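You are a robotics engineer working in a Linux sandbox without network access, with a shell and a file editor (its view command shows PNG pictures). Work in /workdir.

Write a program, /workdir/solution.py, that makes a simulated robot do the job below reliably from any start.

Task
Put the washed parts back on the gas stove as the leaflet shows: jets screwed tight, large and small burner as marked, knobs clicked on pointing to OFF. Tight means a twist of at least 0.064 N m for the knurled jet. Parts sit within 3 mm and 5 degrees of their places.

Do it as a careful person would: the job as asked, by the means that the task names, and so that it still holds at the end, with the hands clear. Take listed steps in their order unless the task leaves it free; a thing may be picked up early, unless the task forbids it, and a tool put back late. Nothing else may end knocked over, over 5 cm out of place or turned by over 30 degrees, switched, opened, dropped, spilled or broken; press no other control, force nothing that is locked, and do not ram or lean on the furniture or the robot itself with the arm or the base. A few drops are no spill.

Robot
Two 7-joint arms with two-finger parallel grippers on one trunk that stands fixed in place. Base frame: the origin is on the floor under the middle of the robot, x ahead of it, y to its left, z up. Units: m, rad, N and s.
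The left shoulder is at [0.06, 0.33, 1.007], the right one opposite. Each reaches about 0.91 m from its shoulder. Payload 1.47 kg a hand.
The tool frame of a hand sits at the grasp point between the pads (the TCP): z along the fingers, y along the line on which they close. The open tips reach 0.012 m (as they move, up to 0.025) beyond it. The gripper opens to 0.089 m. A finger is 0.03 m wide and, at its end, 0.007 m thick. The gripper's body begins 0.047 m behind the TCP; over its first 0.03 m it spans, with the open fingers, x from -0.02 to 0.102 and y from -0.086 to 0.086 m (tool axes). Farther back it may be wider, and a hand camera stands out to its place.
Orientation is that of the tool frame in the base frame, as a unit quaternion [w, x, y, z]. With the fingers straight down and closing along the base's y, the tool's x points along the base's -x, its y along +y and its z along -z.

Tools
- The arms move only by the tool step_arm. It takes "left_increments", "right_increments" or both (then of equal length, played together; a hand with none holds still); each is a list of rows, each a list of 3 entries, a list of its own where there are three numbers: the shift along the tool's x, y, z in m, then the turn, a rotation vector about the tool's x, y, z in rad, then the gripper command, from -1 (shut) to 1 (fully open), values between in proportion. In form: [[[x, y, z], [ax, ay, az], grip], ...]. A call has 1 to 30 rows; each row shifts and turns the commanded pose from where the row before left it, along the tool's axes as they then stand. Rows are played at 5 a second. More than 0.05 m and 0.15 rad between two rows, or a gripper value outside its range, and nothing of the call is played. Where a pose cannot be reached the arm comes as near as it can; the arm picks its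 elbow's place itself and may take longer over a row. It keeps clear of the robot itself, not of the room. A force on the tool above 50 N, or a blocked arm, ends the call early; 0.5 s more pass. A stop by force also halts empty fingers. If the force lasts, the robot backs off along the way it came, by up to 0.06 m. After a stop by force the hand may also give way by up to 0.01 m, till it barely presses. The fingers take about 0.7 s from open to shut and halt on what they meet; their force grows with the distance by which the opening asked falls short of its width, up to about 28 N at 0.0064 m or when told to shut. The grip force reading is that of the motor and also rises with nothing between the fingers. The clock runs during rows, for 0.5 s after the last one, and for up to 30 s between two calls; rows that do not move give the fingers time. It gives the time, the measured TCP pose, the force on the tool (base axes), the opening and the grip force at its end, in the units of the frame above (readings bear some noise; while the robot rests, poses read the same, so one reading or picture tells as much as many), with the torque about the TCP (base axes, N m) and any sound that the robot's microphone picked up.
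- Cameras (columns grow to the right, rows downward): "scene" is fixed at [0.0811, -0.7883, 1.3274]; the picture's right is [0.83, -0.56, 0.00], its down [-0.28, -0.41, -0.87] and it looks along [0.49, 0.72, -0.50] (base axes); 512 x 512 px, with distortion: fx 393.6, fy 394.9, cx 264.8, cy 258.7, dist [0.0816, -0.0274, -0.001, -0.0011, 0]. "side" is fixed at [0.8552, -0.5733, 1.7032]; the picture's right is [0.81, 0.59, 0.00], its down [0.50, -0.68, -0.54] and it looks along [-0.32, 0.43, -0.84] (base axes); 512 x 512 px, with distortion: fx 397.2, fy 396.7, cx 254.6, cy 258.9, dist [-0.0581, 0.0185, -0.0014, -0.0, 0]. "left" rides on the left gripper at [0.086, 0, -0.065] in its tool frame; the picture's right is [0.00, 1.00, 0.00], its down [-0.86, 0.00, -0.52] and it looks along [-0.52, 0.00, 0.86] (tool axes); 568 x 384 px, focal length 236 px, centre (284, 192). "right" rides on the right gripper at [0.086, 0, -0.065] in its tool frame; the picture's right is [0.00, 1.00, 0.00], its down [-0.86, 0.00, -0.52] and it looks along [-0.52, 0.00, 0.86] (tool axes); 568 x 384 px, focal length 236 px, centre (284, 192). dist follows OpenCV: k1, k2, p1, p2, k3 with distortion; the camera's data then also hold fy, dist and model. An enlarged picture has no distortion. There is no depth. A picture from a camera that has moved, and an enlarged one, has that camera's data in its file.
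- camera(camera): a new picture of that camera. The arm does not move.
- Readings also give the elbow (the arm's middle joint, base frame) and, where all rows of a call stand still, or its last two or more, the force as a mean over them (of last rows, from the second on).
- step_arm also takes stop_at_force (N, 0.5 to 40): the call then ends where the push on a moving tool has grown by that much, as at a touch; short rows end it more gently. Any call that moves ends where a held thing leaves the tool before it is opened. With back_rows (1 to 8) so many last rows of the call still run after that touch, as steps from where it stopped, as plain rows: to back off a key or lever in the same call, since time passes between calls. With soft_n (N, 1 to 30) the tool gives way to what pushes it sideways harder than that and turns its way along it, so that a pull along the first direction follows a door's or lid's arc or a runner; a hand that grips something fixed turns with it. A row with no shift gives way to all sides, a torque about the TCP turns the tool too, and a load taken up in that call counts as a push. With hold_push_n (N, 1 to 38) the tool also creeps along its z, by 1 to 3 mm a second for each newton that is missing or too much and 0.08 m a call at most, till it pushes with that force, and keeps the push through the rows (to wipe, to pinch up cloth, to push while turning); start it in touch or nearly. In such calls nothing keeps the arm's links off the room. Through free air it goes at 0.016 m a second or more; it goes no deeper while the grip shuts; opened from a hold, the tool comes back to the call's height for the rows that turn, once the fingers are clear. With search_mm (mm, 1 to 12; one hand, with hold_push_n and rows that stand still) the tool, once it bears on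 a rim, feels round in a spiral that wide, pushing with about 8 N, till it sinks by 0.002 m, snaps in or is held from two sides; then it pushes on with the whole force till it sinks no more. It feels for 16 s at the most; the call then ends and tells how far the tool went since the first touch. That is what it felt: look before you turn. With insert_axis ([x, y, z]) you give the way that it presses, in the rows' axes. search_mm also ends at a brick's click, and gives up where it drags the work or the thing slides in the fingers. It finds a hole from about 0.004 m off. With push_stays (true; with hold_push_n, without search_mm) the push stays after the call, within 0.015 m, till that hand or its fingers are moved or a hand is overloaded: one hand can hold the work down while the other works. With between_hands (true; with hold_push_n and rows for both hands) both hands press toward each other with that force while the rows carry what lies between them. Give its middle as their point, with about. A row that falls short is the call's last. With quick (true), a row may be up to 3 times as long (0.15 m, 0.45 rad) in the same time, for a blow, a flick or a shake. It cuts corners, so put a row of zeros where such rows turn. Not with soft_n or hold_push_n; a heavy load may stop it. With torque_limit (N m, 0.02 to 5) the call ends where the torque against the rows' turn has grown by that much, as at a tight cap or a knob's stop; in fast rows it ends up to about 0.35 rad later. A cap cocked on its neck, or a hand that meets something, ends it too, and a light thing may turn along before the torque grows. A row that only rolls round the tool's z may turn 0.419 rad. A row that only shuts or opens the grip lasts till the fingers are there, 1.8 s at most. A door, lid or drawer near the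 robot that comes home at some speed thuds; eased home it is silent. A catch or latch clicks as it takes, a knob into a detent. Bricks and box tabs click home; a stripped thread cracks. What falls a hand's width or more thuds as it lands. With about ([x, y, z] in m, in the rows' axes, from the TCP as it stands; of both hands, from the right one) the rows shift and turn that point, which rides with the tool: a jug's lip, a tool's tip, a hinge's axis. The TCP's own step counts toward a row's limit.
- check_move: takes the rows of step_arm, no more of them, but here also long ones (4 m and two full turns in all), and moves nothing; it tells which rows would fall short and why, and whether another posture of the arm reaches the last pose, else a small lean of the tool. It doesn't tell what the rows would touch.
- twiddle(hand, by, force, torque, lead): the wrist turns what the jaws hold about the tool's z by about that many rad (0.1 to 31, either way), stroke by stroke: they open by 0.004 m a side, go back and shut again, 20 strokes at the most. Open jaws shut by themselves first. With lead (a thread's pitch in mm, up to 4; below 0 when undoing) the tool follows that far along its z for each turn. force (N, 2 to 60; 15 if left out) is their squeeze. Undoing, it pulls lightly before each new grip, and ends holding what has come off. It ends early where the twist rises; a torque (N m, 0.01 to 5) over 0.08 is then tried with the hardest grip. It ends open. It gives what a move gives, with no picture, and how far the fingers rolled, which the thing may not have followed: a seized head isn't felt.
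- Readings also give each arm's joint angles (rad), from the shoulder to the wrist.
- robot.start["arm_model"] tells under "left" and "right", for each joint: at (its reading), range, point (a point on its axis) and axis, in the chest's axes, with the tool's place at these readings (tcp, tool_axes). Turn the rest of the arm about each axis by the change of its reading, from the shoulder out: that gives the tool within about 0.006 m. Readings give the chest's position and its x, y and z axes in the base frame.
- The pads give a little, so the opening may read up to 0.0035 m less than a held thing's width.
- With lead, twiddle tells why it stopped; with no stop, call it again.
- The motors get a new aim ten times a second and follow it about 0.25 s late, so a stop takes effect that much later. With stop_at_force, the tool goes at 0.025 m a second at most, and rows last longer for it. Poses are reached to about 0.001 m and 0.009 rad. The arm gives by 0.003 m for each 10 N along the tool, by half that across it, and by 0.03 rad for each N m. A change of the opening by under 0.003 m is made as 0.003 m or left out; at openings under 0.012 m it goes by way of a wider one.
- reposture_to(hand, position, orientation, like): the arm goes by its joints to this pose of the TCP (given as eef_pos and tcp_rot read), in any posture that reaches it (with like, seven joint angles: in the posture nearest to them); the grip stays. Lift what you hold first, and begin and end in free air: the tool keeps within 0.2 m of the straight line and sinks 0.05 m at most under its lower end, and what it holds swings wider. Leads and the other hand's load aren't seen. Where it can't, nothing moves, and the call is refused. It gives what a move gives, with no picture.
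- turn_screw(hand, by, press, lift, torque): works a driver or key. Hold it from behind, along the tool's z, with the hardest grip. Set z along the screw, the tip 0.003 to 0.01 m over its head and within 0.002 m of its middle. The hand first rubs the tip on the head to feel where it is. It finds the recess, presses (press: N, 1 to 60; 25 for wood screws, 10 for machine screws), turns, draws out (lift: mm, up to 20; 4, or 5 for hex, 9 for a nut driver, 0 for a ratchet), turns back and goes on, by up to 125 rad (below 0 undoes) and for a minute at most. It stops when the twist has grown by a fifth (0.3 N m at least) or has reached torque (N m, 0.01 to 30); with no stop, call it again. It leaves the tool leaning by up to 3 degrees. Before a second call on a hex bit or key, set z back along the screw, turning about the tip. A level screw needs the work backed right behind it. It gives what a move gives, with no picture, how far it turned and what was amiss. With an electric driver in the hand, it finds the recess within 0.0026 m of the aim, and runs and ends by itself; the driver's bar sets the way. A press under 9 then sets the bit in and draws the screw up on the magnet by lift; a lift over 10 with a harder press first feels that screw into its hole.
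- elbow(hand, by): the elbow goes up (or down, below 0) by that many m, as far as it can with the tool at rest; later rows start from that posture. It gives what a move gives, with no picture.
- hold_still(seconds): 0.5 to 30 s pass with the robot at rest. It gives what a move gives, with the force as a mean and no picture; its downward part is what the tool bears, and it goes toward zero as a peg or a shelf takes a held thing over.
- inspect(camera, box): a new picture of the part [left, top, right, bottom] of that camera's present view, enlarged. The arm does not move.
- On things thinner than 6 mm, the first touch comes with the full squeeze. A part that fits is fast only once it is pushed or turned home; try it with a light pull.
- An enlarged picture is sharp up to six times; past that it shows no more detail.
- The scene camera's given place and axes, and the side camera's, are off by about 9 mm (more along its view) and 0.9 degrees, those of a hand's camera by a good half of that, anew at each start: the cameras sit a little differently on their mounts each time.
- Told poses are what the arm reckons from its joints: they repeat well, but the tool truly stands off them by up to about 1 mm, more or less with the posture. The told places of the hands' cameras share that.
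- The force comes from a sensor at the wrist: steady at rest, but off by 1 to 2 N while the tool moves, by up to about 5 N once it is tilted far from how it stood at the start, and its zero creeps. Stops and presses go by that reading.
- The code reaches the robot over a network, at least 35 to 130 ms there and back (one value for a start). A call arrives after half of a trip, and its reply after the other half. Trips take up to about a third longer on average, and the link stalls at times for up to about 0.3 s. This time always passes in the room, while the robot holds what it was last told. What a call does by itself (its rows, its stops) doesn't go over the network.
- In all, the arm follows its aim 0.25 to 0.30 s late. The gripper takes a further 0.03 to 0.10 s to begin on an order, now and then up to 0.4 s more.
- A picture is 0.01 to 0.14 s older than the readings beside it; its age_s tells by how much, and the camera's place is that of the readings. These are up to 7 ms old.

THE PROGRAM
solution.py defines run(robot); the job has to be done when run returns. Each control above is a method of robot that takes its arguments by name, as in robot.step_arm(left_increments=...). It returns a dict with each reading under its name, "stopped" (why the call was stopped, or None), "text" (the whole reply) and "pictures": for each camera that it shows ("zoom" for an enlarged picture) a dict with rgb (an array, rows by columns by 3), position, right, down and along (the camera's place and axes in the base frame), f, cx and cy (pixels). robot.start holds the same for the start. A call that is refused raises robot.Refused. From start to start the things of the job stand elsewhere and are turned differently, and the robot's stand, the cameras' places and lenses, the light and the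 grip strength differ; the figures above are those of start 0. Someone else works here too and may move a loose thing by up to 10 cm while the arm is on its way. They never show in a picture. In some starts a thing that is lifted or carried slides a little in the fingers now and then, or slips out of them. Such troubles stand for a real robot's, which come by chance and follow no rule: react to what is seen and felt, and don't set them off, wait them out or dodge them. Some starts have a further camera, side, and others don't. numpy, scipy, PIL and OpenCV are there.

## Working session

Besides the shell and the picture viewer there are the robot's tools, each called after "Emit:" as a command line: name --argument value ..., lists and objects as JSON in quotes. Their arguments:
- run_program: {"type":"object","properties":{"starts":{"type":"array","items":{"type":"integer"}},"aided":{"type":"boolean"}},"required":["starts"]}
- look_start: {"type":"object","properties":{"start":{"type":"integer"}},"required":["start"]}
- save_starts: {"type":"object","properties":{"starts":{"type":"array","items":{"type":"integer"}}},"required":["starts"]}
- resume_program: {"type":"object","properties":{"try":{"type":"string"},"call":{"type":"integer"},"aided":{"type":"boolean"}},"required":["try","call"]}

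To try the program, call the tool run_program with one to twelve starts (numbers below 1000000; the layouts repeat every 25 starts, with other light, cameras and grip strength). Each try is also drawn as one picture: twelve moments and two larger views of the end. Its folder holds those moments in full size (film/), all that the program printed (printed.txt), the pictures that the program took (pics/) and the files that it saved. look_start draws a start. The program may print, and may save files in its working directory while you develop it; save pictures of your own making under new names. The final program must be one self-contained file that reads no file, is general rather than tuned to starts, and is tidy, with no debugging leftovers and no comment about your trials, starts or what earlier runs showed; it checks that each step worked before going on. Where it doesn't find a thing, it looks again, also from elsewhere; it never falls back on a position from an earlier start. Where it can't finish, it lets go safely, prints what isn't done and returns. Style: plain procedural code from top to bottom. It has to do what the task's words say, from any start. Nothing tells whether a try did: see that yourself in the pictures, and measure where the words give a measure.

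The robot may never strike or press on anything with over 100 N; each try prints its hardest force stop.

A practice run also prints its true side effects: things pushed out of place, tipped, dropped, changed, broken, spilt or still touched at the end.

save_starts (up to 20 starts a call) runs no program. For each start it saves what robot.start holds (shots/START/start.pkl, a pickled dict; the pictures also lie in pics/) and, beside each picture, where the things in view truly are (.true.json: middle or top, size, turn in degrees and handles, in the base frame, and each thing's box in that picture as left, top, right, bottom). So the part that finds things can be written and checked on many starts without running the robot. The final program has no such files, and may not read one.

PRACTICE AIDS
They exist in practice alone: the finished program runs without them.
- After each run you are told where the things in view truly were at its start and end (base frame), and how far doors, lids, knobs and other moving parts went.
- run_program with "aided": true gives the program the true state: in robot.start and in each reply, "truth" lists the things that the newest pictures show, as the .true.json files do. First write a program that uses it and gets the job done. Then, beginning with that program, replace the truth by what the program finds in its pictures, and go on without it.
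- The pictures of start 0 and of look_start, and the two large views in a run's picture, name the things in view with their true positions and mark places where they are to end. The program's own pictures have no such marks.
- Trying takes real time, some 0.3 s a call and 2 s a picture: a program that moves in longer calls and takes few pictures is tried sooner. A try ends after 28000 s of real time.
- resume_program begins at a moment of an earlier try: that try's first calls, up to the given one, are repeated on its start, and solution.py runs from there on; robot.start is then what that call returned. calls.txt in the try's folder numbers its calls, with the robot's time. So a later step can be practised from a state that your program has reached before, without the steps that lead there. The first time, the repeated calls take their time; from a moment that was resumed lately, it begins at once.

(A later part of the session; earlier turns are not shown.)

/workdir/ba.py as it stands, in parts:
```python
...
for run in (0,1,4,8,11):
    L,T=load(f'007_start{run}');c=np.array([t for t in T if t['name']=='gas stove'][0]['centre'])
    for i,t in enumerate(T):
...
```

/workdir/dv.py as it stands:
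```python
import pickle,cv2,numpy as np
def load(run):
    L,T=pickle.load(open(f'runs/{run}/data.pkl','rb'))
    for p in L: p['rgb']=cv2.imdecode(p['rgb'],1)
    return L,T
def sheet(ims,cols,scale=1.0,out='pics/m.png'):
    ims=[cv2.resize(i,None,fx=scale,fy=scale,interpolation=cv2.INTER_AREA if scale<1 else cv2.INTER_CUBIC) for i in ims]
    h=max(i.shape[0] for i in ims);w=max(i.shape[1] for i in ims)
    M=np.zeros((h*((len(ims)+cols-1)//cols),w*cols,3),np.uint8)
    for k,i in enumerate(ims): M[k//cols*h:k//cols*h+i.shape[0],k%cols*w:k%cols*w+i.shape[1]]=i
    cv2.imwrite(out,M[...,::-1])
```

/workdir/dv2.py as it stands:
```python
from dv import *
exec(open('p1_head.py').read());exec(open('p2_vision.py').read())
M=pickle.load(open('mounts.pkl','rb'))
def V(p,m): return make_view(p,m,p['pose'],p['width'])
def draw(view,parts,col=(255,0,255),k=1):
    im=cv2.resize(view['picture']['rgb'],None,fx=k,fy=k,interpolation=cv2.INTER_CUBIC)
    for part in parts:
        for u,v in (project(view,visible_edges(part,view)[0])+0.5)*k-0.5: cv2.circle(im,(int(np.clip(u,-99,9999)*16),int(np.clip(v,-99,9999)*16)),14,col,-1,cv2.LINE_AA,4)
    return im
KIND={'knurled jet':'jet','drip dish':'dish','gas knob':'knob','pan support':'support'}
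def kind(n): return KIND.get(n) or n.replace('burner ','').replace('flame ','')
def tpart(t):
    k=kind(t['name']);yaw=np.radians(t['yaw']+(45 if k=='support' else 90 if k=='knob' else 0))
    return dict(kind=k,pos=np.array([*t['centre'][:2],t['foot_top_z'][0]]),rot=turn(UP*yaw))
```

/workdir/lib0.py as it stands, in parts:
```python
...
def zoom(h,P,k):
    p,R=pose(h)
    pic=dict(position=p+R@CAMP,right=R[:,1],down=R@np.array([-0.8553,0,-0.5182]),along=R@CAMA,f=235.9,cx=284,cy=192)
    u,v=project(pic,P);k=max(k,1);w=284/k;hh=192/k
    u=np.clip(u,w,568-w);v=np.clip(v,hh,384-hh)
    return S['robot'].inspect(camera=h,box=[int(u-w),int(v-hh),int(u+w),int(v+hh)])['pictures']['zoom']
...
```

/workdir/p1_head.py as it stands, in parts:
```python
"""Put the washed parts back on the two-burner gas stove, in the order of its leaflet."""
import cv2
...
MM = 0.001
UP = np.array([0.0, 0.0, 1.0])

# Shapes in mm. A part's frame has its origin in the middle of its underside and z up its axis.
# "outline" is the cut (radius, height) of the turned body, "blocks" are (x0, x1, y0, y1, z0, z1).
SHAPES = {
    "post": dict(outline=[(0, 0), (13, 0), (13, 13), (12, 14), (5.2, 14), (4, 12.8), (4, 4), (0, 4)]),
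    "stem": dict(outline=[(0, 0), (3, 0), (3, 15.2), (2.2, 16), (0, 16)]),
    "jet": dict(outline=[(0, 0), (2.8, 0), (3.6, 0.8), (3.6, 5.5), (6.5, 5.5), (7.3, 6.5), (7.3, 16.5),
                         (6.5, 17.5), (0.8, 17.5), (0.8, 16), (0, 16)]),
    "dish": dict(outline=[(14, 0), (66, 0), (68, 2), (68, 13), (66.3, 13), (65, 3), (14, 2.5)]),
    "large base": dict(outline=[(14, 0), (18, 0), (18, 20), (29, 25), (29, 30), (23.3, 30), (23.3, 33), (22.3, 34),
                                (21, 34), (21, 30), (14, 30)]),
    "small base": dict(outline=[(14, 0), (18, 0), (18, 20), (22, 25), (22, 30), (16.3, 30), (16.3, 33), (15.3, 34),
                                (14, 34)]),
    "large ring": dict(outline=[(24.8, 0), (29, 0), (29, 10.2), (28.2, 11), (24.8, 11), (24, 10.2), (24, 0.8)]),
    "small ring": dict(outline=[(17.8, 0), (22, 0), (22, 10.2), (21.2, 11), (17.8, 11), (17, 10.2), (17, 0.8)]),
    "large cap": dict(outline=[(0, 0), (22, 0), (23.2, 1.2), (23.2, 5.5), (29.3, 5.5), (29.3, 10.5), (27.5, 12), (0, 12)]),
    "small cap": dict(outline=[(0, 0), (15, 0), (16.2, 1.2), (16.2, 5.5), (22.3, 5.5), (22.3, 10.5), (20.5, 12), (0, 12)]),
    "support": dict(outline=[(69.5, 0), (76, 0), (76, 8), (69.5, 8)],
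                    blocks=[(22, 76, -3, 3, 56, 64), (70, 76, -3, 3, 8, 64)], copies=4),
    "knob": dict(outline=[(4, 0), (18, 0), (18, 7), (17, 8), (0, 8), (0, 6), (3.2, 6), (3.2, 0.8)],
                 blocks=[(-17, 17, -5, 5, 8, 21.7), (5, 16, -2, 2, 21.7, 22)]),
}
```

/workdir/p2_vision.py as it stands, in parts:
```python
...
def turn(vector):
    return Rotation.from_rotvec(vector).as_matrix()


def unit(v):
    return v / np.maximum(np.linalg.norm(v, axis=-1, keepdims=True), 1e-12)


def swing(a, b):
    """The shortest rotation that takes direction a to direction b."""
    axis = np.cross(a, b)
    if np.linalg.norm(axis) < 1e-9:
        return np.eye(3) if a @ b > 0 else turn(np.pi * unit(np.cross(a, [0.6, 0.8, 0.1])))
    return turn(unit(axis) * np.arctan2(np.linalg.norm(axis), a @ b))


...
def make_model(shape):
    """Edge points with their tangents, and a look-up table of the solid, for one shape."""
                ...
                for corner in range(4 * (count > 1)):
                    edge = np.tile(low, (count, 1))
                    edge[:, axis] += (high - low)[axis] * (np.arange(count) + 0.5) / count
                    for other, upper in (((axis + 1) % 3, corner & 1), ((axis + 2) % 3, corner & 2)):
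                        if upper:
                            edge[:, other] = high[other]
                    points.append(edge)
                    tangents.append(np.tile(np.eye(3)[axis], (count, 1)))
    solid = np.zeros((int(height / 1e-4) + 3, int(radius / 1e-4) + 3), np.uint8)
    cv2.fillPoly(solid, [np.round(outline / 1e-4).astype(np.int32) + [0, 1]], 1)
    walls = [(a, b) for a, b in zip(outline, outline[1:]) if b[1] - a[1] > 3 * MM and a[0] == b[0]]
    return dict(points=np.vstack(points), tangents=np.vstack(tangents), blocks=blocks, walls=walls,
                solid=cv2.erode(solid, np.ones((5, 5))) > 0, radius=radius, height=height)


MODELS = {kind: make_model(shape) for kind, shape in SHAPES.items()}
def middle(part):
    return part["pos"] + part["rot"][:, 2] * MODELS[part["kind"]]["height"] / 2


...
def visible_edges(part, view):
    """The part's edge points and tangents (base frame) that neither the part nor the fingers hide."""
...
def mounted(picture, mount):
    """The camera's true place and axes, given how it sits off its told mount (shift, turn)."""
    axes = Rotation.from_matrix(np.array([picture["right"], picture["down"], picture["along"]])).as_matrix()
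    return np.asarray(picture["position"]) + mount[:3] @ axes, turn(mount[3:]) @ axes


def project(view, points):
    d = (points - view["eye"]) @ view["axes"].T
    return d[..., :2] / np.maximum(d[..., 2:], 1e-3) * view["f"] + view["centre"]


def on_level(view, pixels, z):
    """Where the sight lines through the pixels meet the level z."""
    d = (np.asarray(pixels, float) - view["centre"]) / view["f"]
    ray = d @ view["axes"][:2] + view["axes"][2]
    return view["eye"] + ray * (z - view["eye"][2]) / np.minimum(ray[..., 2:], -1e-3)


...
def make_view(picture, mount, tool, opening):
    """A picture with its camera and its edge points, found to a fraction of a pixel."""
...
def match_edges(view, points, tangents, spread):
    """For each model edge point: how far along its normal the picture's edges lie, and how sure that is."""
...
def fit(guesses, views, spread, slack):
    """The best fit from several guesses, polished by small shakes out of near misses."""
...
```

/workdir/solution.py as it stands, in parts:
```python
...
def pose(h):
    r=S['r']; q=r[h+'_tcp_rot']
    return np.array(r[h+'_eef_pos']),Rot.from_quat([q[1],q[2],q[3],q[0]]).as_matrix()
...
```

View /workdir/pics/m.png

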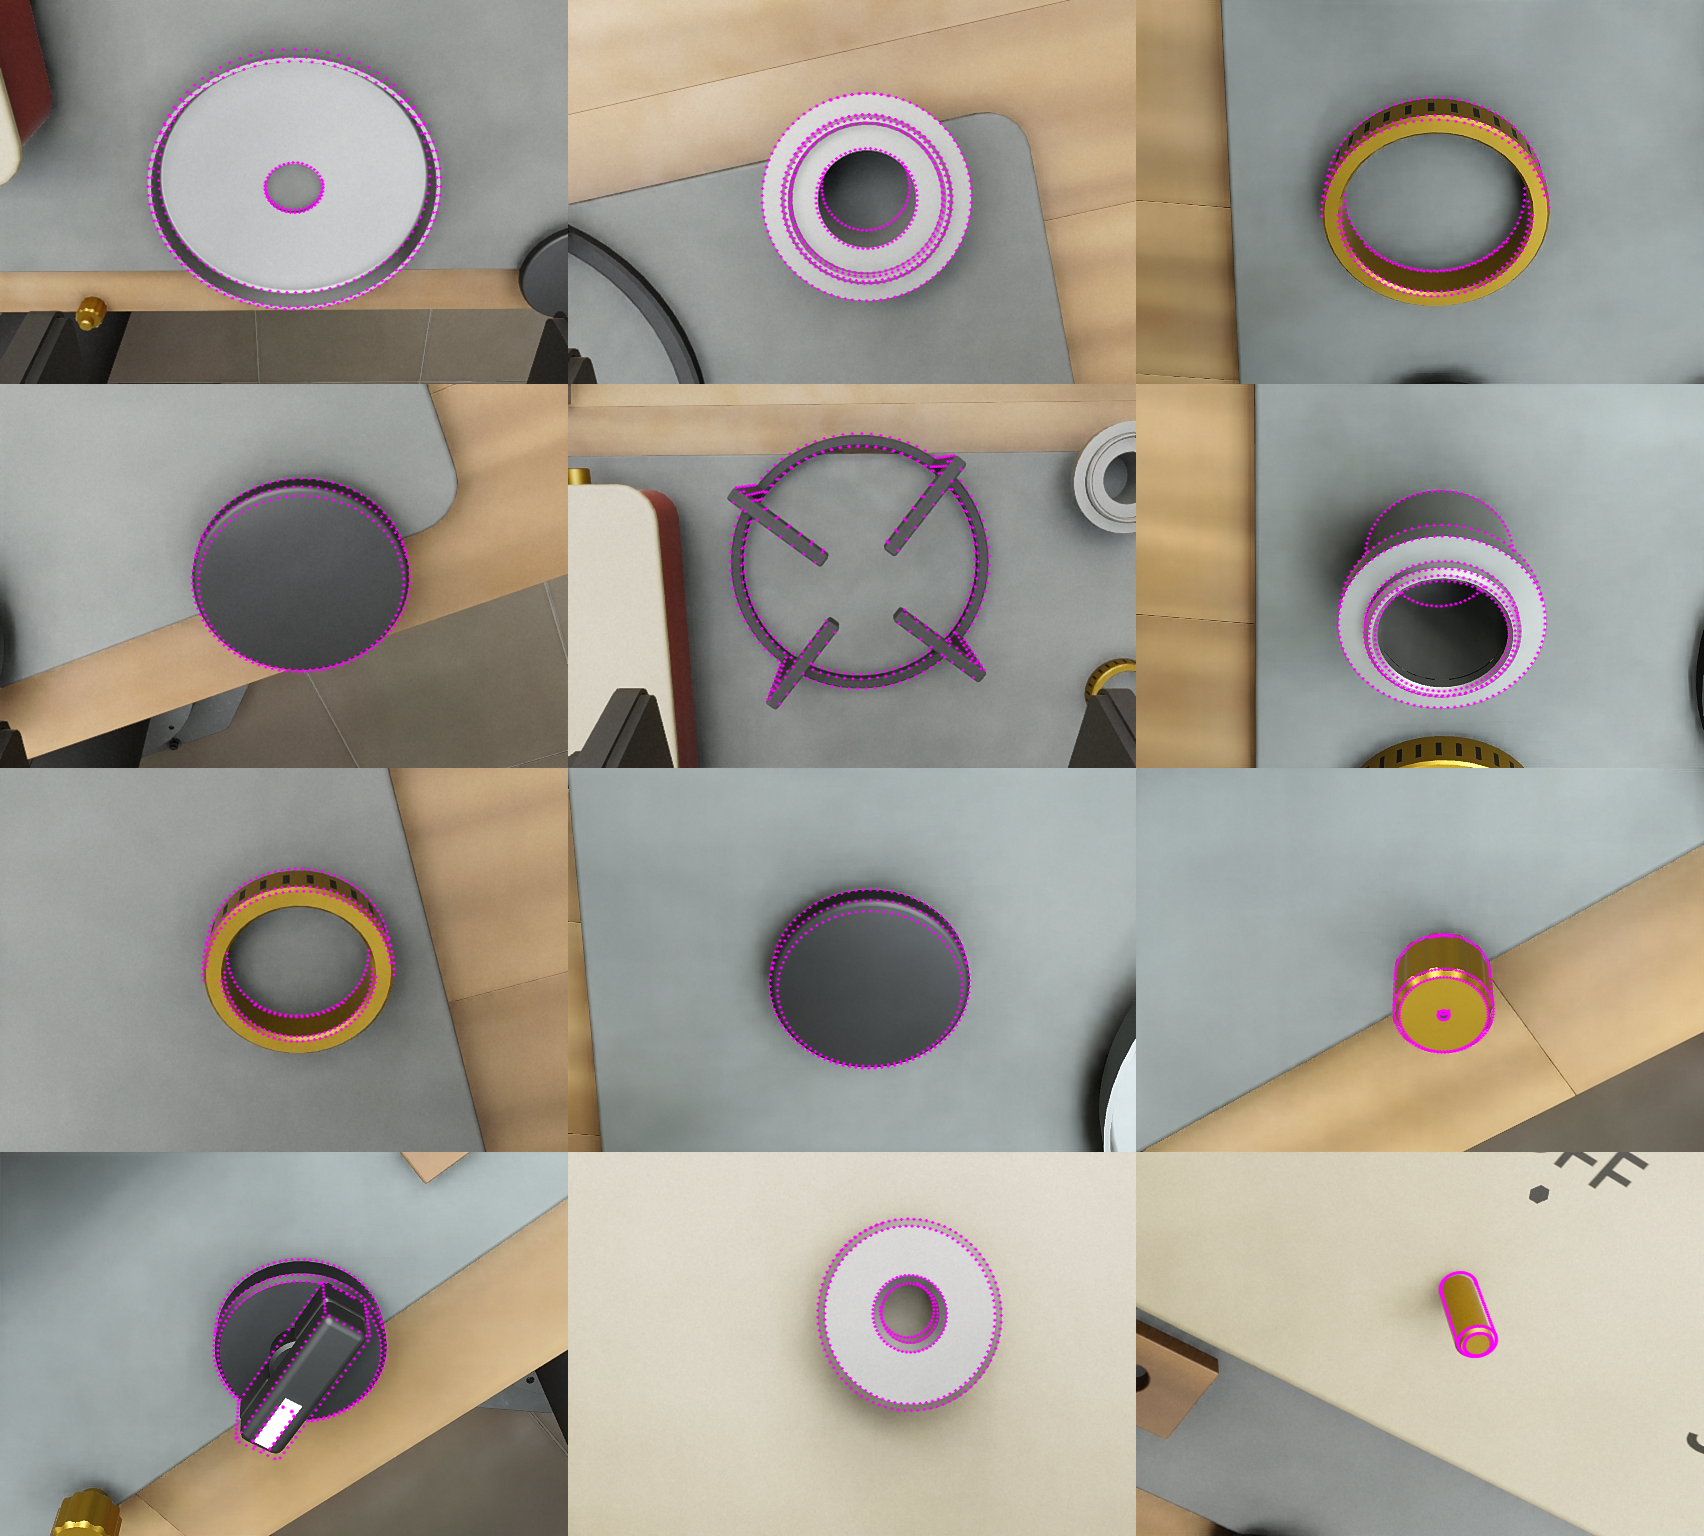

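```bash
cd /workdir; sed -i 's|np.zeros((int(height / 1e-4) + 3, int(radius / 1e-4) + 3)|np.zeros((int(height / 1e-4) + 6, int(radius / 1e-4) + 6)|' p2_vision.py
cat > ba2.py <<'E'
from dv2 import *
import sys,time,json
from PIL import Image
D={}
for run in (0,1,4,8,11):
    L,T=load(f'007_start{run}');c=np.array([t for t in T if t['name']=='gas stove'][0]['centre'])
    for i,t in enumerate(T):
        P=[p for p in L if p['tag'].endswith(f'@{i}')]
        if P and t['tilt']==0: D.setdefault(kind(t['name']),[]).append([[V(p,M[run,p['hand']][:6]) for p in P],tpart(t)])
    for h,s in(('left',1),('right',-1)):
        D.setdefault('post',[]).append([[V(p,M[run,h][:6]) for p in L if p['tag']=='post' and p['hand']==h],dict(kind='post',pos=np.array([c[0]+0.0305,c[1]+s*0.09,0.808]),rot=np.eye(3))])
        D.setdefault('stem',[]).append([[V(p,M[run,h][:6]) for p in L if p['tag']=='stem0' and p['hand']==h][1:],dict(kind='stem',pos=np.array([c[0]-0.0965,c[1]-0.046,0.808]),rot=np.eye(3))])
def raw(f):
    p=json.load(open(f.replace('.png','.json')));p={k:np.array(v) if isinstance(v,list) else v for k,v in p.items()};p['rgb']=np.array(Image.open(f).convert('RGB'));p['pose']=(np.array([9.,9,9]),np.eye(3));p['width']=0.08;return V(p,np.zeros(6))
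import glob
Z=sorted(glob.glob('runs/006_start9/pics/*zoom.png'));Z8=sorted(glob.glob('runs/008_start9/pics/*zoom.png'))
side=swing(UP,np.array([0,-1.,0]));ims=[]
X={'large cap':[(Z[1],[0.5,-0.048,1]),(Z[2],[0.5,-0.048,1])],'small ring':[(Z[4],[0.5,-0.0445,1]),(Z[5],[0.5,-0.0445,1])],'large base':[(Z[7],[0.5,-0.0295,1]),(Z[8],[0.5,-0.0295,1])],'jet':[(Z[13],[0.5,-0.038,1]),(Z[14],[0.5,-0.038,1])],'knob':[(Z8[1],[0.5,-0.039,1]),(Z8[2],[0.5,-0.039,1])]}
for k,items in D.items():
    if len(sys.argv)>1 and k not in sys.argv[1:]: continue
    for it in items: it.append([.003,.003,.003,0,0,.1]);it.append(it[1])
    for f,P in X.get(k,[]):
        v=raw(f);g=[dict(kind=k,pos=np.array(P)+[a,b,c],rot=side@turn(UP*np.pi/2)) for a in(-.004,0,.004) for b in(-.004,0,.004) for c in(-.004,.004)]
        items.append([[v],fit(g,[v],2*MM,[.004]*3+[.02]*3),[.004]*3+[.02]*3,None])
    if k=='post':
        for f in Z8[13:16]:
            v=raw(f);g=[dict(kind=k,pos=np.array([.6495,-.1,.808])+[a,b,c],rot=np.eye(3)) for a in(-.004,0,.004) for b in(-.004,0,.004) for c in(-.004,.004)]
            items.append([[v],fit(g,[v],2*MM,[.004]*3+[.01]*3),[.004]*3+[.01]*3,None])
    O0=np.array(SHAPES[k]['outline'],float);O=O0.copy()
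    for rnd,sp in enumerate((.5,.4,.3,.25,.2,.2)):
        for it in items: it[1]=fit([it[1]],it[0],(2 if rnd==0 else .5)*MM,it[2])
        A=np.zeros((len(O),2,2));B=np.zeros((len(O),2));N=np.zeros((len(O),2))
        for vs,p,_,_ in items:
            for v in vs:
                pts,slope,off,sure,sharp=match_edges(v,*visible_edges(p,v),sp*MM)
                q=(pts-p['pos'])@p['rot']*1e3;s=slope@p['rot'];r=np.hypot(q[:,0],q[:,1]);J=np.c_[(s[:,:2]*q[:,:2]).sum(1)/r,s[:,2]]
                for i,(a,b) in enumerate(O):
                    m=(abs(r-a)<1e-3)&(abs(q[:,2]-b)<1e-3);w=sure[m]*(1 if len(vs)>1 else 3)
                    A[i]+=(J[m]*w[:,None]).T@J[m];B[i]+=(J[m]*w[:,None]).T@off[m]*1e3;N[i]+=[sure[m].sum(),m.sum()]
        for i in range(len(O)):
            if O[i,0]>0: O[i]+=np.linalg.solve(A[i]+np.eye(2)*(2+0.02*N[i,1]*.2),B[i])
        MODELS[k]=make_model(dict(SHAPES[k],outline=O))
    d=np.array([it[1]['pos']-it[3]['pos'] for it in items if it[3]])*1e3
    print(k,np.median(d,0).round(2),d.std(0).round(2),np.round([it[1]['score'] for it in items],2))
    print('   ',' '.join(f'({a:.1f},{b:.1f}|{n[0]/max(n[1],1):.1f})' for (a,b),n in zip(O,N) if a>0))
    ims+=[draw(it[0][0],[it[1]]) for it in items if it[3] is None]
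sheet(ims,3,0.9)
E
python3 ba2.py
```

```text
dish [ 0.15  0.59 -0.47] [0.52 0.66 1.19] [0.79 0.8  0.67 0.57 0.67 0.71 0.67 0.61 0.74 0.78]
    (13.9,0.7|0.7) (66.0,0.0|0.0) (67.7,0.9|0.1) (68.0,13.3|0.7) (66.3,13.0|0.7) (63.6,4.9|0.7) (13.8,3.2|0.8)
large base [ 0.18  0.92 -0.82] [0.54 0.86 1.13] [0.68 0.61 0.65 0.54 0.87 0.53 0.61]
    (13.7,1.0|0.5) (17.9,-0.1|0.7) (19.1,19.2|0.3) (28.8,25.0|0.4) (28.9,30.0|0.7) (23.4,30.3|0.5) (23.4,33.1|0.7) (22.4,34.1|0.7) (21.5,34.2|0.7) (20.6,30.3|0.7) (13.6,30.0|0.8)
large ring [-0.32  0.5  -0.12] [0.28 0.95 0.38] [0.72 0.58 0.65 0.66]
    (24.2,0.7|0.6) (28.7,0.2|0.7) (28.5,9.5|0.7) (28.3,11.1|0.8) (24.7,11.2|0.7) (24.8,9.4|0.5) (24.2,0.7|0.6)
large cap [ 0.44  0.76 -0.4 ] [0.52 0.7  0.54] [0.66 0.7  0.72 0.52 0.71 0.56 0.61]
    (22.2,-0.0|0.6) (23.5,1.2|0.4) (23.3,5.1|0.8) (29.3,6.0|0.6) (29.1,10.6|0.6) (28.3,11.6|0.7)
support [ 0.41  0.5  -0.69] [0.49 1.02 0.99] [0.57 0.55 0.58 0.55 0.59 0.59 0.51 0.61 0.63]
    (69.1,3.0|0.8) (75.7,1.2|0.8) (75.9,7.6|0.7) (69.8,7.3|0.5)
small base [-0.4   0.32  0.51] [0.32 0.98 0.61] [0.73 0.5  0.49 0.48 0.6 ]
    (13.7,0.9|0.5) (18.0,-0.3|0.3) (18.0,20.0|0.0) (21.8,24.5|0.3) (22.0,30.1|0.6) (16.3,30.2|0.5) (16.4,32.5|0.6) (15.4,34.1|0.7) (14.5,33.5|0.4)
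small ring [ 0.36  1.12 -1.05] [0.54 1.03 0.57] [0.59 0.53 0.46 0.61 0.57 0.57]
    (17.7,-0.3|0.6) (21.7,0.2|0.5) (21.5,10.6|0.6) (21.4,10.8|0.7) (17.8,11.0|0.7) (17.3,10.2|0.4) (17.2,0.6|0.3)
small cap [-0.31  0.37  0.11] [0.46 0.9  0.68] [0.49 0.59 0.56 0.68 0.7 ]
    (15.0,0.0|0.0) (16.2,1.2|0.0) (16.2,5.5|0.0) (22.4,5.7|0.7) (22.1,10.4|0.6) (21.5,11.3|0.6)
jet [ 0.16  0.73 -0.25] [0.39 0.71 0.98] [0.55 0.64 0.53 0.61 0.61 0.63 0.61 0.71 0.64 0.52]
    (2.8,0.1|0.7) (2.8,0.1|0.7) (3.2,5.4|0.5) (6.6,5.5|0.3) (6.8,6.4|0.5) (6.5,17.4|0.7) (6.5,17.4|0.7) (0.7,17.6|0.6) (0.7,15.7|0.7)
knob [-0.38  0.69 -0.8 ] [0.48 0.56 1.34] [0.5  0.47 0.57 0.54 0.6  0.41 0.57 0.6  0.64]
    (3.5,0.8|0.8) (17.8,0.2|0.5) (18.0,6.8|0.7) (16.9,8.2|0.7) (2.7,6.5|0.2) (3.5,0.8|0.8)
post [-0.45  0.53 -0.63] [0.76 1.83 1.28] [0.66 0.48 0.71 0.59 0.59 0.55 0.51 0.46 0.78 0.74 0.79 0.86 0.86]
    (12.9,-0.2|0.5) (13.0,13.0|0.7) (12.0,14.1|0.7) (5.1,14.1|0.7) (4.1,13.0|0.6) (4.1,2.8|0.3)
stem [ 0.56  0.61 -0.02] [0.52 1.02 0.55] [0.61 0.56 0.6  0.5  0.65 0.64 0.63 0.61 0.71 0.57]
    (3.0,0.5|0.6) (3.0,14.9|0.6) (2.3,15.9|0.6)
```

```bash
cd /workdir; python3 - <<'E'
s=open('p1_head.py').read()
i=s.index('SHAPES = {')
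s=s[:i]+'''SHAPES = {
    "post": dict(outline=[(0, 0), (13, 0), (13, 13), (12, 14), (5.1, 14), (4.1, 13), (4.1, 3), (0, 3)]),
    "stem": dict(outline=[(0, 0), (3, 0), (3, 15.2), (2.2, 16), (0, 16)]),
    "jet": dict(outline=[(0, 0), (2.8, 0), (3.5, 0.7), (3.5, 5.5), (7.2, 5.5), (7.2, 16.4), (6.5, 17.5), (0.7, 17.5),
                         (0.7, 16), (0, 16)]),
    "dish": dict(outline=[(13.8, 0), (68, 0), (68, 13), (66.2, 13), (63.6, 4), (13.8, 3)]),
    "large base": dict(outline=[(13.7, 0), (18, 0), (18, 19), (29, 25), (29, 30), (23.4, 30), (23.4, 33), (22.4, 34),
                                (21.4, 34), (20.7, 30), (13.7, 30)]),
    "small base": dict(outline=[(13.7, 0), (18, 0), (18, 19), (22, 25), (22, 30), (16.4, 30), (16.4, 33), (15.4, 34),
                                (14.4, 34), (13.7, 30)]),
    "large ring": dict(outline=[(24.8, 0), (28.8, 0), (29, 10.2), (28.2, 11), (24.8, 11), (24.1, 10.2), (24.1, 0.7)]),
    "small ring": dict(outline=[(17.8, 0), (21.8, 0), (22, 10.2), (21.2, 11), (17.8, 11), (17.1, 10.2), (17.1, 0.7)]),
    "large cap": dict(outline=[(0, 0), (22.2, 0), (23.4, 1.2), (23.4, 5.7), (29.4, 5.7), (29.4, 10.4), (28.4, 11.6),
                               (0, 11.7)]),
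    "small cap": dict(outline=[(0, 0), (15.2, 0), (16.4, 1.2), (16.4, 5.7), (22.4, 5.7), (22.4, 10.4), (21.4, 11.6),
                               (0, 11.7)]),
    "support": dict(outline=[(69.2, 1), (75.8, 1), (75.8, 8), (69.2, 8)],
                    blocks=[(22, 76, -3.5, 3.5, 56, 64), (69.5, 76, -3.5, 3.5, 8, 64)], copies=4),
    "knob": dict(outline=[(4.2, 0), (18, 0), (18, 7), (17, 8), (0, 8), (0, 6), (3.3, 6), (3.3, 0.9)],
                 blocks=[(-17, 17, -5, 5, 8, 21.7), (4, 15, -2, 2, 21.7, 22)]),
}
'''
open('p1_head.py','w').write(s)
s=open('p2_vision.py').read()
s=s.replace("b[1] - a[1] > 3 * MM and a[0] == b[0]","b[1] - a[1] > 3 * MM and abs(a[0] - b[0]) < MM")
s+='''

def edge_maps(view, cell):
    """Coarse maps of where the picture has edges, one map for each of twelve directions."""
    store = view.setdefault("maps", {})
    if cell not in store:
        rows, cols = view["index"].shape
        maps = np.zeros((12, rows // cell + 1, cols // cell + 1), np.float32)
        u, v = np.clip((view["spots"] + 0.5) // cell, 0, None).astype(int).T
        angle = np.arctan2(view["normals"][:, 1], view["normals"][:, 0])
        for k in range(12):
            np.maximum.at(maps[k], (v, u), view["weights"] * np.cos(angle - k * np.pi / 12) ** 24)
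            maps[k] = 0.75 * cv2.dilate(maps[k], np.ones((3, 3))) + 0.25 * cv2.dilate(maps[k], np.ones((2, 2)))
        store[cell] = maps
    return store[cell]


def sightings(guess, view, radius, count=1, level=True):
    """The best places, within the radius, to which the guess can be shifted to fit the picture's edges.

    With level it keeps its height; without, it keeps its distance from the camera."""
    centre = middle(guess)
    depth = (centre - view["eye"]) @ view["axes"][2]
    points, tangents = visible_edges(guess, view)
    if len(points) < 20 or depth < 0.03:
        return []
    points, tangents = points[::1 + len(points) // 220], tangents[::1 + len(points) // 220]
    cell = max(1, int(round(0.7 * MM * view["f"] / depth)))
    maps = edge_maps(view, cell)
    pixels = project(view, points)
    along = project(view, points + 1e-4 * tangents) - pixels
    bins = np.rint(np.arctan2(along[:, 0], -along[:, 1]) * 12 / np.pi).astype(int) % 12
    home = project(view, centre)
    offsets = np.rint((pixels - home) / cell).astype(int)
    span = radius * view["f"] / depth
    u0, v0 = np.maximum((home - span) // cell, 0).astype(int)
    u1, v1 = np.minimum((home + span) // cell + 1, maps.shape[:0:-1]).astype(int)
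    pad = np.abs(offsets).max()
    if u1 <= u0 or v1 <= v0 or pad > 600:
        return []
    maps = np.pad(maps, ((0, 0), (pad, pad), (pad, pad)))
    votes = np.zeros((v1 - v0, u1 - u0), np.float32)
    for k, (du, dv) in zip(bins, offsets + pad):
        votes += maps[k, v0 + dv:v1 + dv, u0 + du:u1 + du]
    votes = cv2.GaussianBlur(votes, (0, 0), 0.7) / len(bins)
    found = []
    for _ in range(count):
        _, score, _, (u, v) = cv2.minMaxLoc(votes)
        cv2.circle(votes, (u, v), 5, 0, -1)
        pixel = (np.array([u + u0, v + v0]) + 0.5) * cell - 0.5
        if level:
            shift = on_level(view, pixel, centre[2]) - centre
        else:
            shift = (pixel - home) / view["f"] * depth @ view["axes"][:2]
        found.append(dict(guess, pos=guess["pos"] + shift, score=score))
    return found
'''
open('p2_vision.py','w').write(s)
E
cat > p3_motion.py <<'E'


# ---------------------------------------------------------------- arm motion

class Trouble(Exception):
    """A step did not work out."""


def tool_rot(heading, tilt):
    """Fingers down with the camera's side toward the heading, then the tips swung that way by the tilt (degrees)."""
    return turn(UP * np.radians(heading)) @ np.diag([1.0, -1.0, -1.0]) @ turn([0, np.radians(tilt), 0])


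def heading_of(rot):
    return np.degrees(np.arctan2(rot[0, 1], -rot[1, 1]))


def wrapped(angle):
    return (angle + 180) % 360 - 180


def outward(hand, point):
    """The heading from the hand's shoulder to a point."""
    return np.degrees(np.arctan2(point[1] - hand["shoulder"][1], point[0] - hand["shoulder"][0]))


def stretch(hand, pos, rot):
    """Distance from shoulder to wrist with the tool at this pose."""
    d = pos - 0.2467 * rot[:, 2] - hand["shoulder"]
    along = d @ rot[:, 2]
    return np.hypot(along, np.linalg.norm(d - along * rot[:, 2]) - 0.076)


def reachable(hand, pos, rot):
    twist = abs(wrapped(heading_of(rot) - outward(hand, pos)))
    return 0.24 < stretch(hand, pos, rot) < MAX_STRETCH and twist < MAX_TWIST


def read(hand, reply):
    """Take over the readings of a reply."""
    name = hand["name"]
    w, x, y, z = reply[name + "_tcp_rot"]
    hand.update(at=np.array(reply[name + "_eef_pos"], float), axes=Rotation.from_quat([x, y, z, w]).as_matrix(),
                opening=reply[name + "_width"], force=np.array(reply[name + "_wrist_force"], float),
                torque=np.array(reply[name + "_wrist_torque"], float), roll=reply[name + "_joint angles"][6],
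                reply=reply)


def resync(hand, share=1.0):
    """Draw the pose that the hand is believed to be told toward the one that it reads."""
    error = Rotation.from_matrix(hand["axes"] @ hand["rot"].T).as_rotvec()
    hand["pos"] = hand["pos"] + share * (hand["at"] - hand["pos"])
    hand["rot"] = turn(share * error) @ hand["rot"]


def grip_for(opening):
    return float(np.clip(2 * opening / FULL_OPENING - 1, -1, 1))


def play(hand, poses, **options):
    """Take the hand through closely spaced poses. Returns False if it was stopped or fell short."""
    for first in range(0, len(poses), 30):
        rows, start = [], hand["pos"]
        for pos, rot in poses[first:first + 30]:
            rows.append([(hand["rot"].T @ (pos - hand["pos"])).tolist(),
                         Rotation.from_matrix(hand["rot"].T @ rot).as_rotvec().tolist(), hand["grip"]])
            hand["pos"], hand["rot"] = np.array(pos, float), rot
        reply = hand["robot"].step_arm(**{hand["name"] + "_increments": rows}, **options)
        read(hand, reply)
        trace(hand, "play", len(rows), options)
        if reply["stopped"] or "out of reach" in reply["text"]:
            way = unit(hand["pos"] - start)
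            on_line = start + way * ((hand["at"] - start) @ way)
            told = hand["rot"]
            resync(hand)
            if "stop_at_force" in options and np.linalg.norm(on_line - hand["at"]) < 3 * MM:
                hand["pos"] = on_line
            return False
    return True


def line(hand, pos, rot=None, step=0.04, start=None):
    """Poses along a straight line; the wrist turns the way that keeps clear of its stop."""
    pos0, rot0 = start or (hand["pos"], hand["rot"])
    rot = rot0 if rot is None else rot
    twist0 = wrapped(heading_of(rot0) - outward(hand, pos0))
    if start is None:
        twist0 += 360 * np.round((hand["side"] * np.degrees(hand["roll"]) - twist0) / 360)
    sweep = outward(hand, pos) + wrapped(heading_of(rot) - outward(hand, pos)) - outward(hand, pos0) - twist0
    spin = UP * np.radians(sweep)
    rest = Rotation.from_matrix((turn(spin) @ rot0).T @ rot).as_rotvec()
    angle = np.linalg.norm(spin - 0) + np.linalg.norm(rest)
    count = int(max(np.linalg.norm(pos - pos0) / step, angle / 0.145)) + 1
    return [(pos0 + (pos - pos0) * t, turn(spin * t) @ rot0 @ turn(rest * t)) for t in np.arange(1, count + 1) / count]


def move(hand, *stations, step=0.04):
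    """Move through free air by way of (position, rotation) stations."""
    poses = []
    for pos, rot in stations:
        poses += line(hand, np.array(pos, float), rot, step, poses[-1] if poses else None)
    if not play(hand, poses):
        raise Trouble("the %s arm was stopped on its way" % hand["name"])
    resync(hand, 0.3)


def feel(hand, pos, force, step):
    """Move in a straight line until something pushes back. Returns whether it got there."""
    return play(hand, line(hand, np.array(pos, float), step=step), stop_at_force=force)


def set_jaws(hand, opening):
    """Open the jaws that wide, or with 0 shut them on what lies between."""
    hand["grip"] = grip_for(opening)
    play(hand, [(hand["pos"], hand["rot"])] * 2)


def photograph(hand, point, radius):
    """An enlarged view of what lies within the radius of a point, through the hand's camera."""
    rot = hand["axes"]
    told = dict(position=hand["at"] + rot @ CAMERA_AT, right=rot[:, 1], along=rot @ CAMERA_LOOKS,
                down=np.cross(rot @ CAMERA_LOOKS, rot[:, 1]))
    eye, axes = mounted(told, hand["mount"])
    local = axes @ (point - eye)
    rows, cols = hand["lens"]["rgb"].shape[:2]
    scale = hand["lens"]["f"] / max(local[2], 0.03)
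    half = np.clip(radius * scale * np.linalg.norm(local) / max(local[2], 0.03), rows / 12, rows / 2)
    half = np.array([half * cols / rows, half])
    centre = np.clip(local[:2] * scale + [hand["lens"]["cx"], hand["lens"]["cy"]], half, [cols, rows] - half)
    box = np.clip(np.rint(np.r_[centre - half, centre + half]), 0, [cols, rows, cols, rows])
    picture = hand["robot"].inspect(camera=hand["name"], box=[int(n) for n in box])["pictures"]["zoom"]
    return make_view(picture, hand["mount"], (hand["at"], rot), hand["opening"])


def aimed(point, rot, distance):
    """The TCP position at which the hand's camera looks at the point from that distance."""
    return point - rot @ (CAMERA_AT + CAMERA_LOOKS * distance)


def make_hand(robot, name):
    start = robot.start
    shoulder = np.array(start["chest position"]) + start["arm_model"][name]["point"][1]
    hand = dict(robot=robot, name=name, side=1 if name == "left" else -1, shoulder=shoulder, grip=1.0,
                mount=np.zeros(6), lens=start["pictures"][name], holds=None)
    read(hand, start)
    hand.update(pos=hand["at"], rot=hand["axes"])
    return hand
E
python3 - <<'E'
s=open('/workdir/p1_head.py').read()
s=s.replace('''
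# Shapes in mm.''','''
# The robot.
FULL_OPENING = 0.0888
MAX_STRETCH = 0.638  # shoulder to wrist; the straight arm measures 0.649
MAX_TWIST = 150  # degrees between the camera's side of the hand and the way out from the shoulder
CAMERA_AT = np.array([0.086, 0.0, -0.065])  # tool frame
CAMERA_LOOKS = np.array([-0.5182, 0.0, 0.8553])
LOOK_DOWN = 31.2  # tilt of the tool at which its camera looks straight down

# Shapes in mm.''')
open('/workdir/p1_head.py','w').write(s)
E
cat > p4_look.py <<'E'


# ---------------------------------------------------------------- calibration

def calibrate(hand, stems):
    """Find how the hand's camera sits on its mount by viewing both knob stems from several sides."""
    target = (middle(stems[0]) + middle(stems[1])) / 2
    seen = []
    spots = np.array([middle(stem) for stem in stems])

    def misfit(x):
        errors = [x[:3] / 0.02, x[3:6] / 0.04, (x[6:] - spots.ravel()) / 0.1]
        for view, k, pixel in seen:
            eye, axes = mounted(view["picture"], x[:6])
            point = x[6 + 3 * k:9 + 3 * k]
            error = project(dict(view, eye=eye, axes=axes), point) - pixel
            errors.append(error / view["f"] * np.linalg.norm(point - eye) / MM)
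        return np.concatenate(errors)

    solution = np.r_[np.zeros(6), spots.ravel()]
    for twist, tilt, distance in ((0, 31, 0.3), (0, 31, 0.17), (0, 55, 0.19), (-80, 5, 0.17), (0, 0, 0.17), (80, 5, 0.17)):
        rot = tool_rot(outward(hand, target) + twist, tilt)
        move(hand, (aimed(target, rot, distance), rot))
        for k, stem in enumerate(stems):
            guess = dict(stem, pos=stem["pos"] + solution[6 + 3 * k:9 + 3 * k] - spots[k])
            view = photograph(hand, middle(guess), 0.025)
            guesses = sightings(guess, view, 0.02, 3, level=False)
            found = fit(guesses, [view], 0.8 * MM, [4 * MM] * 3 + [0] * 3) if guesses else None
            trace(hand, "stem", k, found and round(found["score"], 2))
            if found and found["score"] > 0.35:
                seen.append((view, k, project(view, middle(found))))
        solution = least_squares(misfit, solution, x_scale=MM, loss="soft_l1", f_scale=0.3).x
        hand["mount"] = solution[:6]
    errors = np.abs(misfit(solution)[12:]).reshape(-1, 2).max(axis=1)
    trace(hand, "mount", solution[:3] / MM, np.degrees(solution[3:6]), solution[6:], errors)
    if (errors < 0.6).sum() < 9:
        raise Trouble("the %s camera could not be calibrated" % hand["name"])
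    return [dict(stem, pos=stem["pos"] + solution[6 + 3 * k:9 + 3 * k] - spots[k]) for k, stem in enumerate(stems)]
E
cat > dbg.py <<'E'

import pickle as _pk
np.set_printoptions(precision=4, suppress=True, linewidth=200)
def trace(hand, tag, *a):
    if tag == "play":
        r = hand["reply"]
        extra = [l[:200] for l in r['text'].split('\n') if not l.startswith(('left_', 'right_', 'chest', 'time_s', 'stopped')) and 'joints allow' not in l and 'stops so far' not in l]
        print("  %6.1f %s n%d at %s err %s F %s T %s w %.1f %s %s %s" % (r["time_s"], hand["name"][0], a[0], hand["at"], np.round((hand["at"] - hand["pos"]) * 1e3, 1), hand["force"], hand["torque"], hand["opening"] * 1e3, a[1] or "", (r["stopped"] or "")[:75], " | ".join(extra)))
    else:
        print("#", tag, *[np.round(x, 4) if isinstance(x, (np.ndarray, float)) else x for x in a])
def truth(hand, name=None):
    T = hand["robot"].camera(camera="side" if "side" in hand["robot"].start["pictures"] else "scene").get("truth", [])
    T = T["things"] if isinstance(T, dict) else T
    return [t for t in T if name is None or name in t["name"]]
E
cat > exp.py <<'E'

def run(robot):
    L,R=make_hand(robot,'left'),make_hand(robot,'right')
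    c=np.array(truth(R,'gas stove')[0]['centre'])
    for h in(L,R): move(h,([0.42,0.45*h['side'],1.08],tool_rot(0,0)))
    h=R
    stems=calibrate(h,[dict(kind='stem',pos=np.array([c[0]-0.096,c[1]+s*0.046,0.808]),rot=np.eye(3)) for s in(-1,1)])
    jet=truth(R,'jet');print(jet)
    P=np.array([0.448,0.058,0.75]);rot=tool_rot(40,0)
    move(h,(P+[0,0,0.15],rot));set_jaws(h,0.03);move(h,(P+[0,0,0.06],rot));feel(h,P+[0,0,0.0325],4,0.005);set_jaws(h,0)
    rel=rot.T@(P-h['at'])
    post=dict(kind='post',pos=np.array([c[0]+0.030,c[1]-0.09,0.808]),rot=np.eye(3))
    rot=tool_rot(20,0)
    move(h,(P+[0,0,0.13],None),(post['pos']+[0,0,0.075],rot))
    v=photograph(h,post['pos'],0.025);post=fit(sightings(post,v,0.015,2),[v],MM,[.004]*3+[0]*3);print(post)
    j=dict(kind='jet',pos=h['at']+rot@rel,rot=np.eye(3));v=photograph(h,middle(j),0.018);j=fit(sightings(j,v,0.006,2,False),[v],MM,[.002]*3+[.05]*3);print(j,rot.T@(j['pos']-h['at']),rel)
    tgt=h['at']+post['pos']+[0,0,0.014]-j['pos'];print('mouth',tgt)
    move(h,(tgt+[0,0,0.003],None));feel(h,tgt-[0,0,0.008],4,0.001);print('depth',(tgt-h['at'])*1e3,truth(h,'jet'))
    photograph(h,post['pos']+[0,0,0.014],0.025)
    for i in range(10):
        r=robot.twiddle(hand='right',by=3.14,force=15,torque=0.075,lead=1.0);read(h,r);resync(h);trace(h,'play',0,'twiddle');print(r['stopped'],[(t['centre'],t['yaw'],t['tilt']) for t in truth(h,'jet')])
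        if 'twist' in r['text'] or 'tight' in r['text']: 
            if i>0 and 'no stop' not in r['text']: pass
        if r['stopped']: break
    photograph(h,post['pos']+[0,0,0.014],0.025)
E
cat p1_head.py p2_vision.py p3_motion.py p4_look.py dbg.py exp.py > solution.py
```

```text
(no output)
```

Emit:
run_program --starts '[9]' --aided true

```text
start 9: the program crashed; ended at 26 s after 16 calls; force stops 0; side effects: none; picture: runs/009_start9/film.png
truly, at the start (base frame, m): gas stove middle [0.619, -0.01, 0.787], turned -90.0 degrees; drip dish middle [0.504, 0.298, 0.756], turned 86.0 degrees; large burner base middle [0.744, -0.456, 0.767], turned 73.0 degrees; large flame ring middle [0.618, 0.444, 0.755], turned -128.0 degrees; large burner cap middle [0.517, -0.464, 0.756], turned -17.0 degrees; pan support middle [0.665, 0.285, 0.782], turned -90.0 degrees; drip dish middle [0.445, -0.334, 0.756], turned -178.0 degrees; small burner base middle [0.695, 0.42, 0.767], turned -90.0 degrees; small flame ring middle [0.609, -0.429, 0.755], turned -179.0 degrees; small burner cap middle [0.48, 0.42, 0.756], turned -90.0 degrees; pan support middle [0.665, -0.305, 0.782], turned -90.0 degrees; knurled jet middle [0.448, 0.058, 0.759], turned -163.0 degrees; gas knob middle [0.41, -0.019, 0.761], turned 41.0 degrees; knurled jet middle [0.456, 0.184, 0.759], turned -34.0 degrees; gas knob middle [0.421, -0.151, 0.761], turned 50.0 degrees; draining board middle [0.58, -0.01, 0.748], turned -90.0 degrees
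truly, at the end (base frame, m): gas stove middle [0.619, -0.01, 0.787], turned -90.0 degrees; drip dish middle [0.504, 0.298, 0.756], turned 86.0 degrees; large burner base middle [0.744, -0.456, 0.767], turned 73.0 degrees; large flame ring middle [0.618, 0.444, 0.755], turned -128.0 degrees; large burner cap middle [0.517, -0.464, 0.756], turned -17.0 degrees; pan support middle [0.665, 0.285, 0.782], turned -90.0 degrees; drip dish middle [0.445, -0.334, 0.756], turned -178.0 degrees; small burner base middle [0.695, 0.42, 0.767], turned -90.0 degrees; small flame ring middle [0.609, -0.429, 0.755], turned -179.0 degrees; small burner cap middle [0.48, 0.42, 0.756], turned -90.0 degrees; pan support middle [0.665, -0.305, 0.782], turned -90.0 degrees; knurled jet middle [0.448, 0.058, 0.759], turned -163.0 degrees; gas knob middle [0.41, -0.019, 0.761], turned 41.0 degrees; knurled jet middle [0.456, 0.184, 0.759], turned -34.0 degrees; gas knob middle [0.421, -0.151, 0.761], turned 50.0 degrees; draining board middle [0.58, -0.01, 0.748], turned -90.0 degrees
     5.1 l n22 at [0.4204 0.4496 1.0812] err [ 0.4 -0.4  1.2] F [ 0.1 -0.1  0.1] T [0.01 0.01 0.01] w 88.8   
    10.2 r n22 at [ 0.4198 -0.4504  1.0801] err [-0.2 -0.4  0.1] F [0.3 0.  0.1] T [0.01 0.05 0.01] w 88.8   
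    13.8 r n11 at [ 0.4902 -0.033   1.0161] err [-0.6 -0.7  0.1] F [ 0.2 -0.2 -0.1] T [0.02 0.01 0.03] w 88.8   
# stem 0 0.83
# stem 1 0.84
    15.8 r n4 at [ 0.4898 -0.0336  0.8855] err [-0.6 -1.1 -0.5] F [ 0.8 -0.4  0.5] T [0.03 0.12 0.05] w 88.8   
# stem 0 0.84
# stem 1 0.84
    17.8 r n3 at [ 0.4625 -0.052   0.8815] err [-0.7 -0.6 -0.6] F [ 0.2 -0.4  0.2] T [0.02 0.03 0.05] w 88.8   
# stem 0 0.87
# stem 1 0.73
    22.5 r n16 at [ 0.5191 -0.0075  0.8964] err [-0.4 -1.   0.1] F [0.3 0.  0.5] T [-0.01  0.05  0.  ] w 88.8   
# stem 0 0.81
# stem 1 0.7
    25.9 r n11 at [ 0.522  -0.0099  0.8964] err [-2.7 -1.1 -0. ] F [ 0.2  0.2 -0.1] T [-0.04  0.04  0.  ] w 88.8   right hand out of reach, approached as far as the arm can: row 11 (row 11: joint 6 at its end (1 is at the shoulder); short by 0.002 m and 0.07 rad)
Traceback (most recent call last):
  File "solution.py", line 537, in run
    stems=calibrate(h,[dict(kind='stem',pos=np.array([c[0]-0.096,c[1]+s*0.046,0.808]),rot=np.eye(3)) for s in(-1,1)])
  File "solution.py", line 501, in calibrate
    move(hand, (aimed(target, rot, distance), rot))
    ~~~~^^^^^^^^^^^^^^^^^^^^^^^^^^^^^^^^^^^^^^^^^^^
  File "solution.py", line 434, in move
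    raise Trouble("the %s arm was stopped on its way" % hand["name"])
<run_path>.Trouble: the right arm was stopped on its way
```

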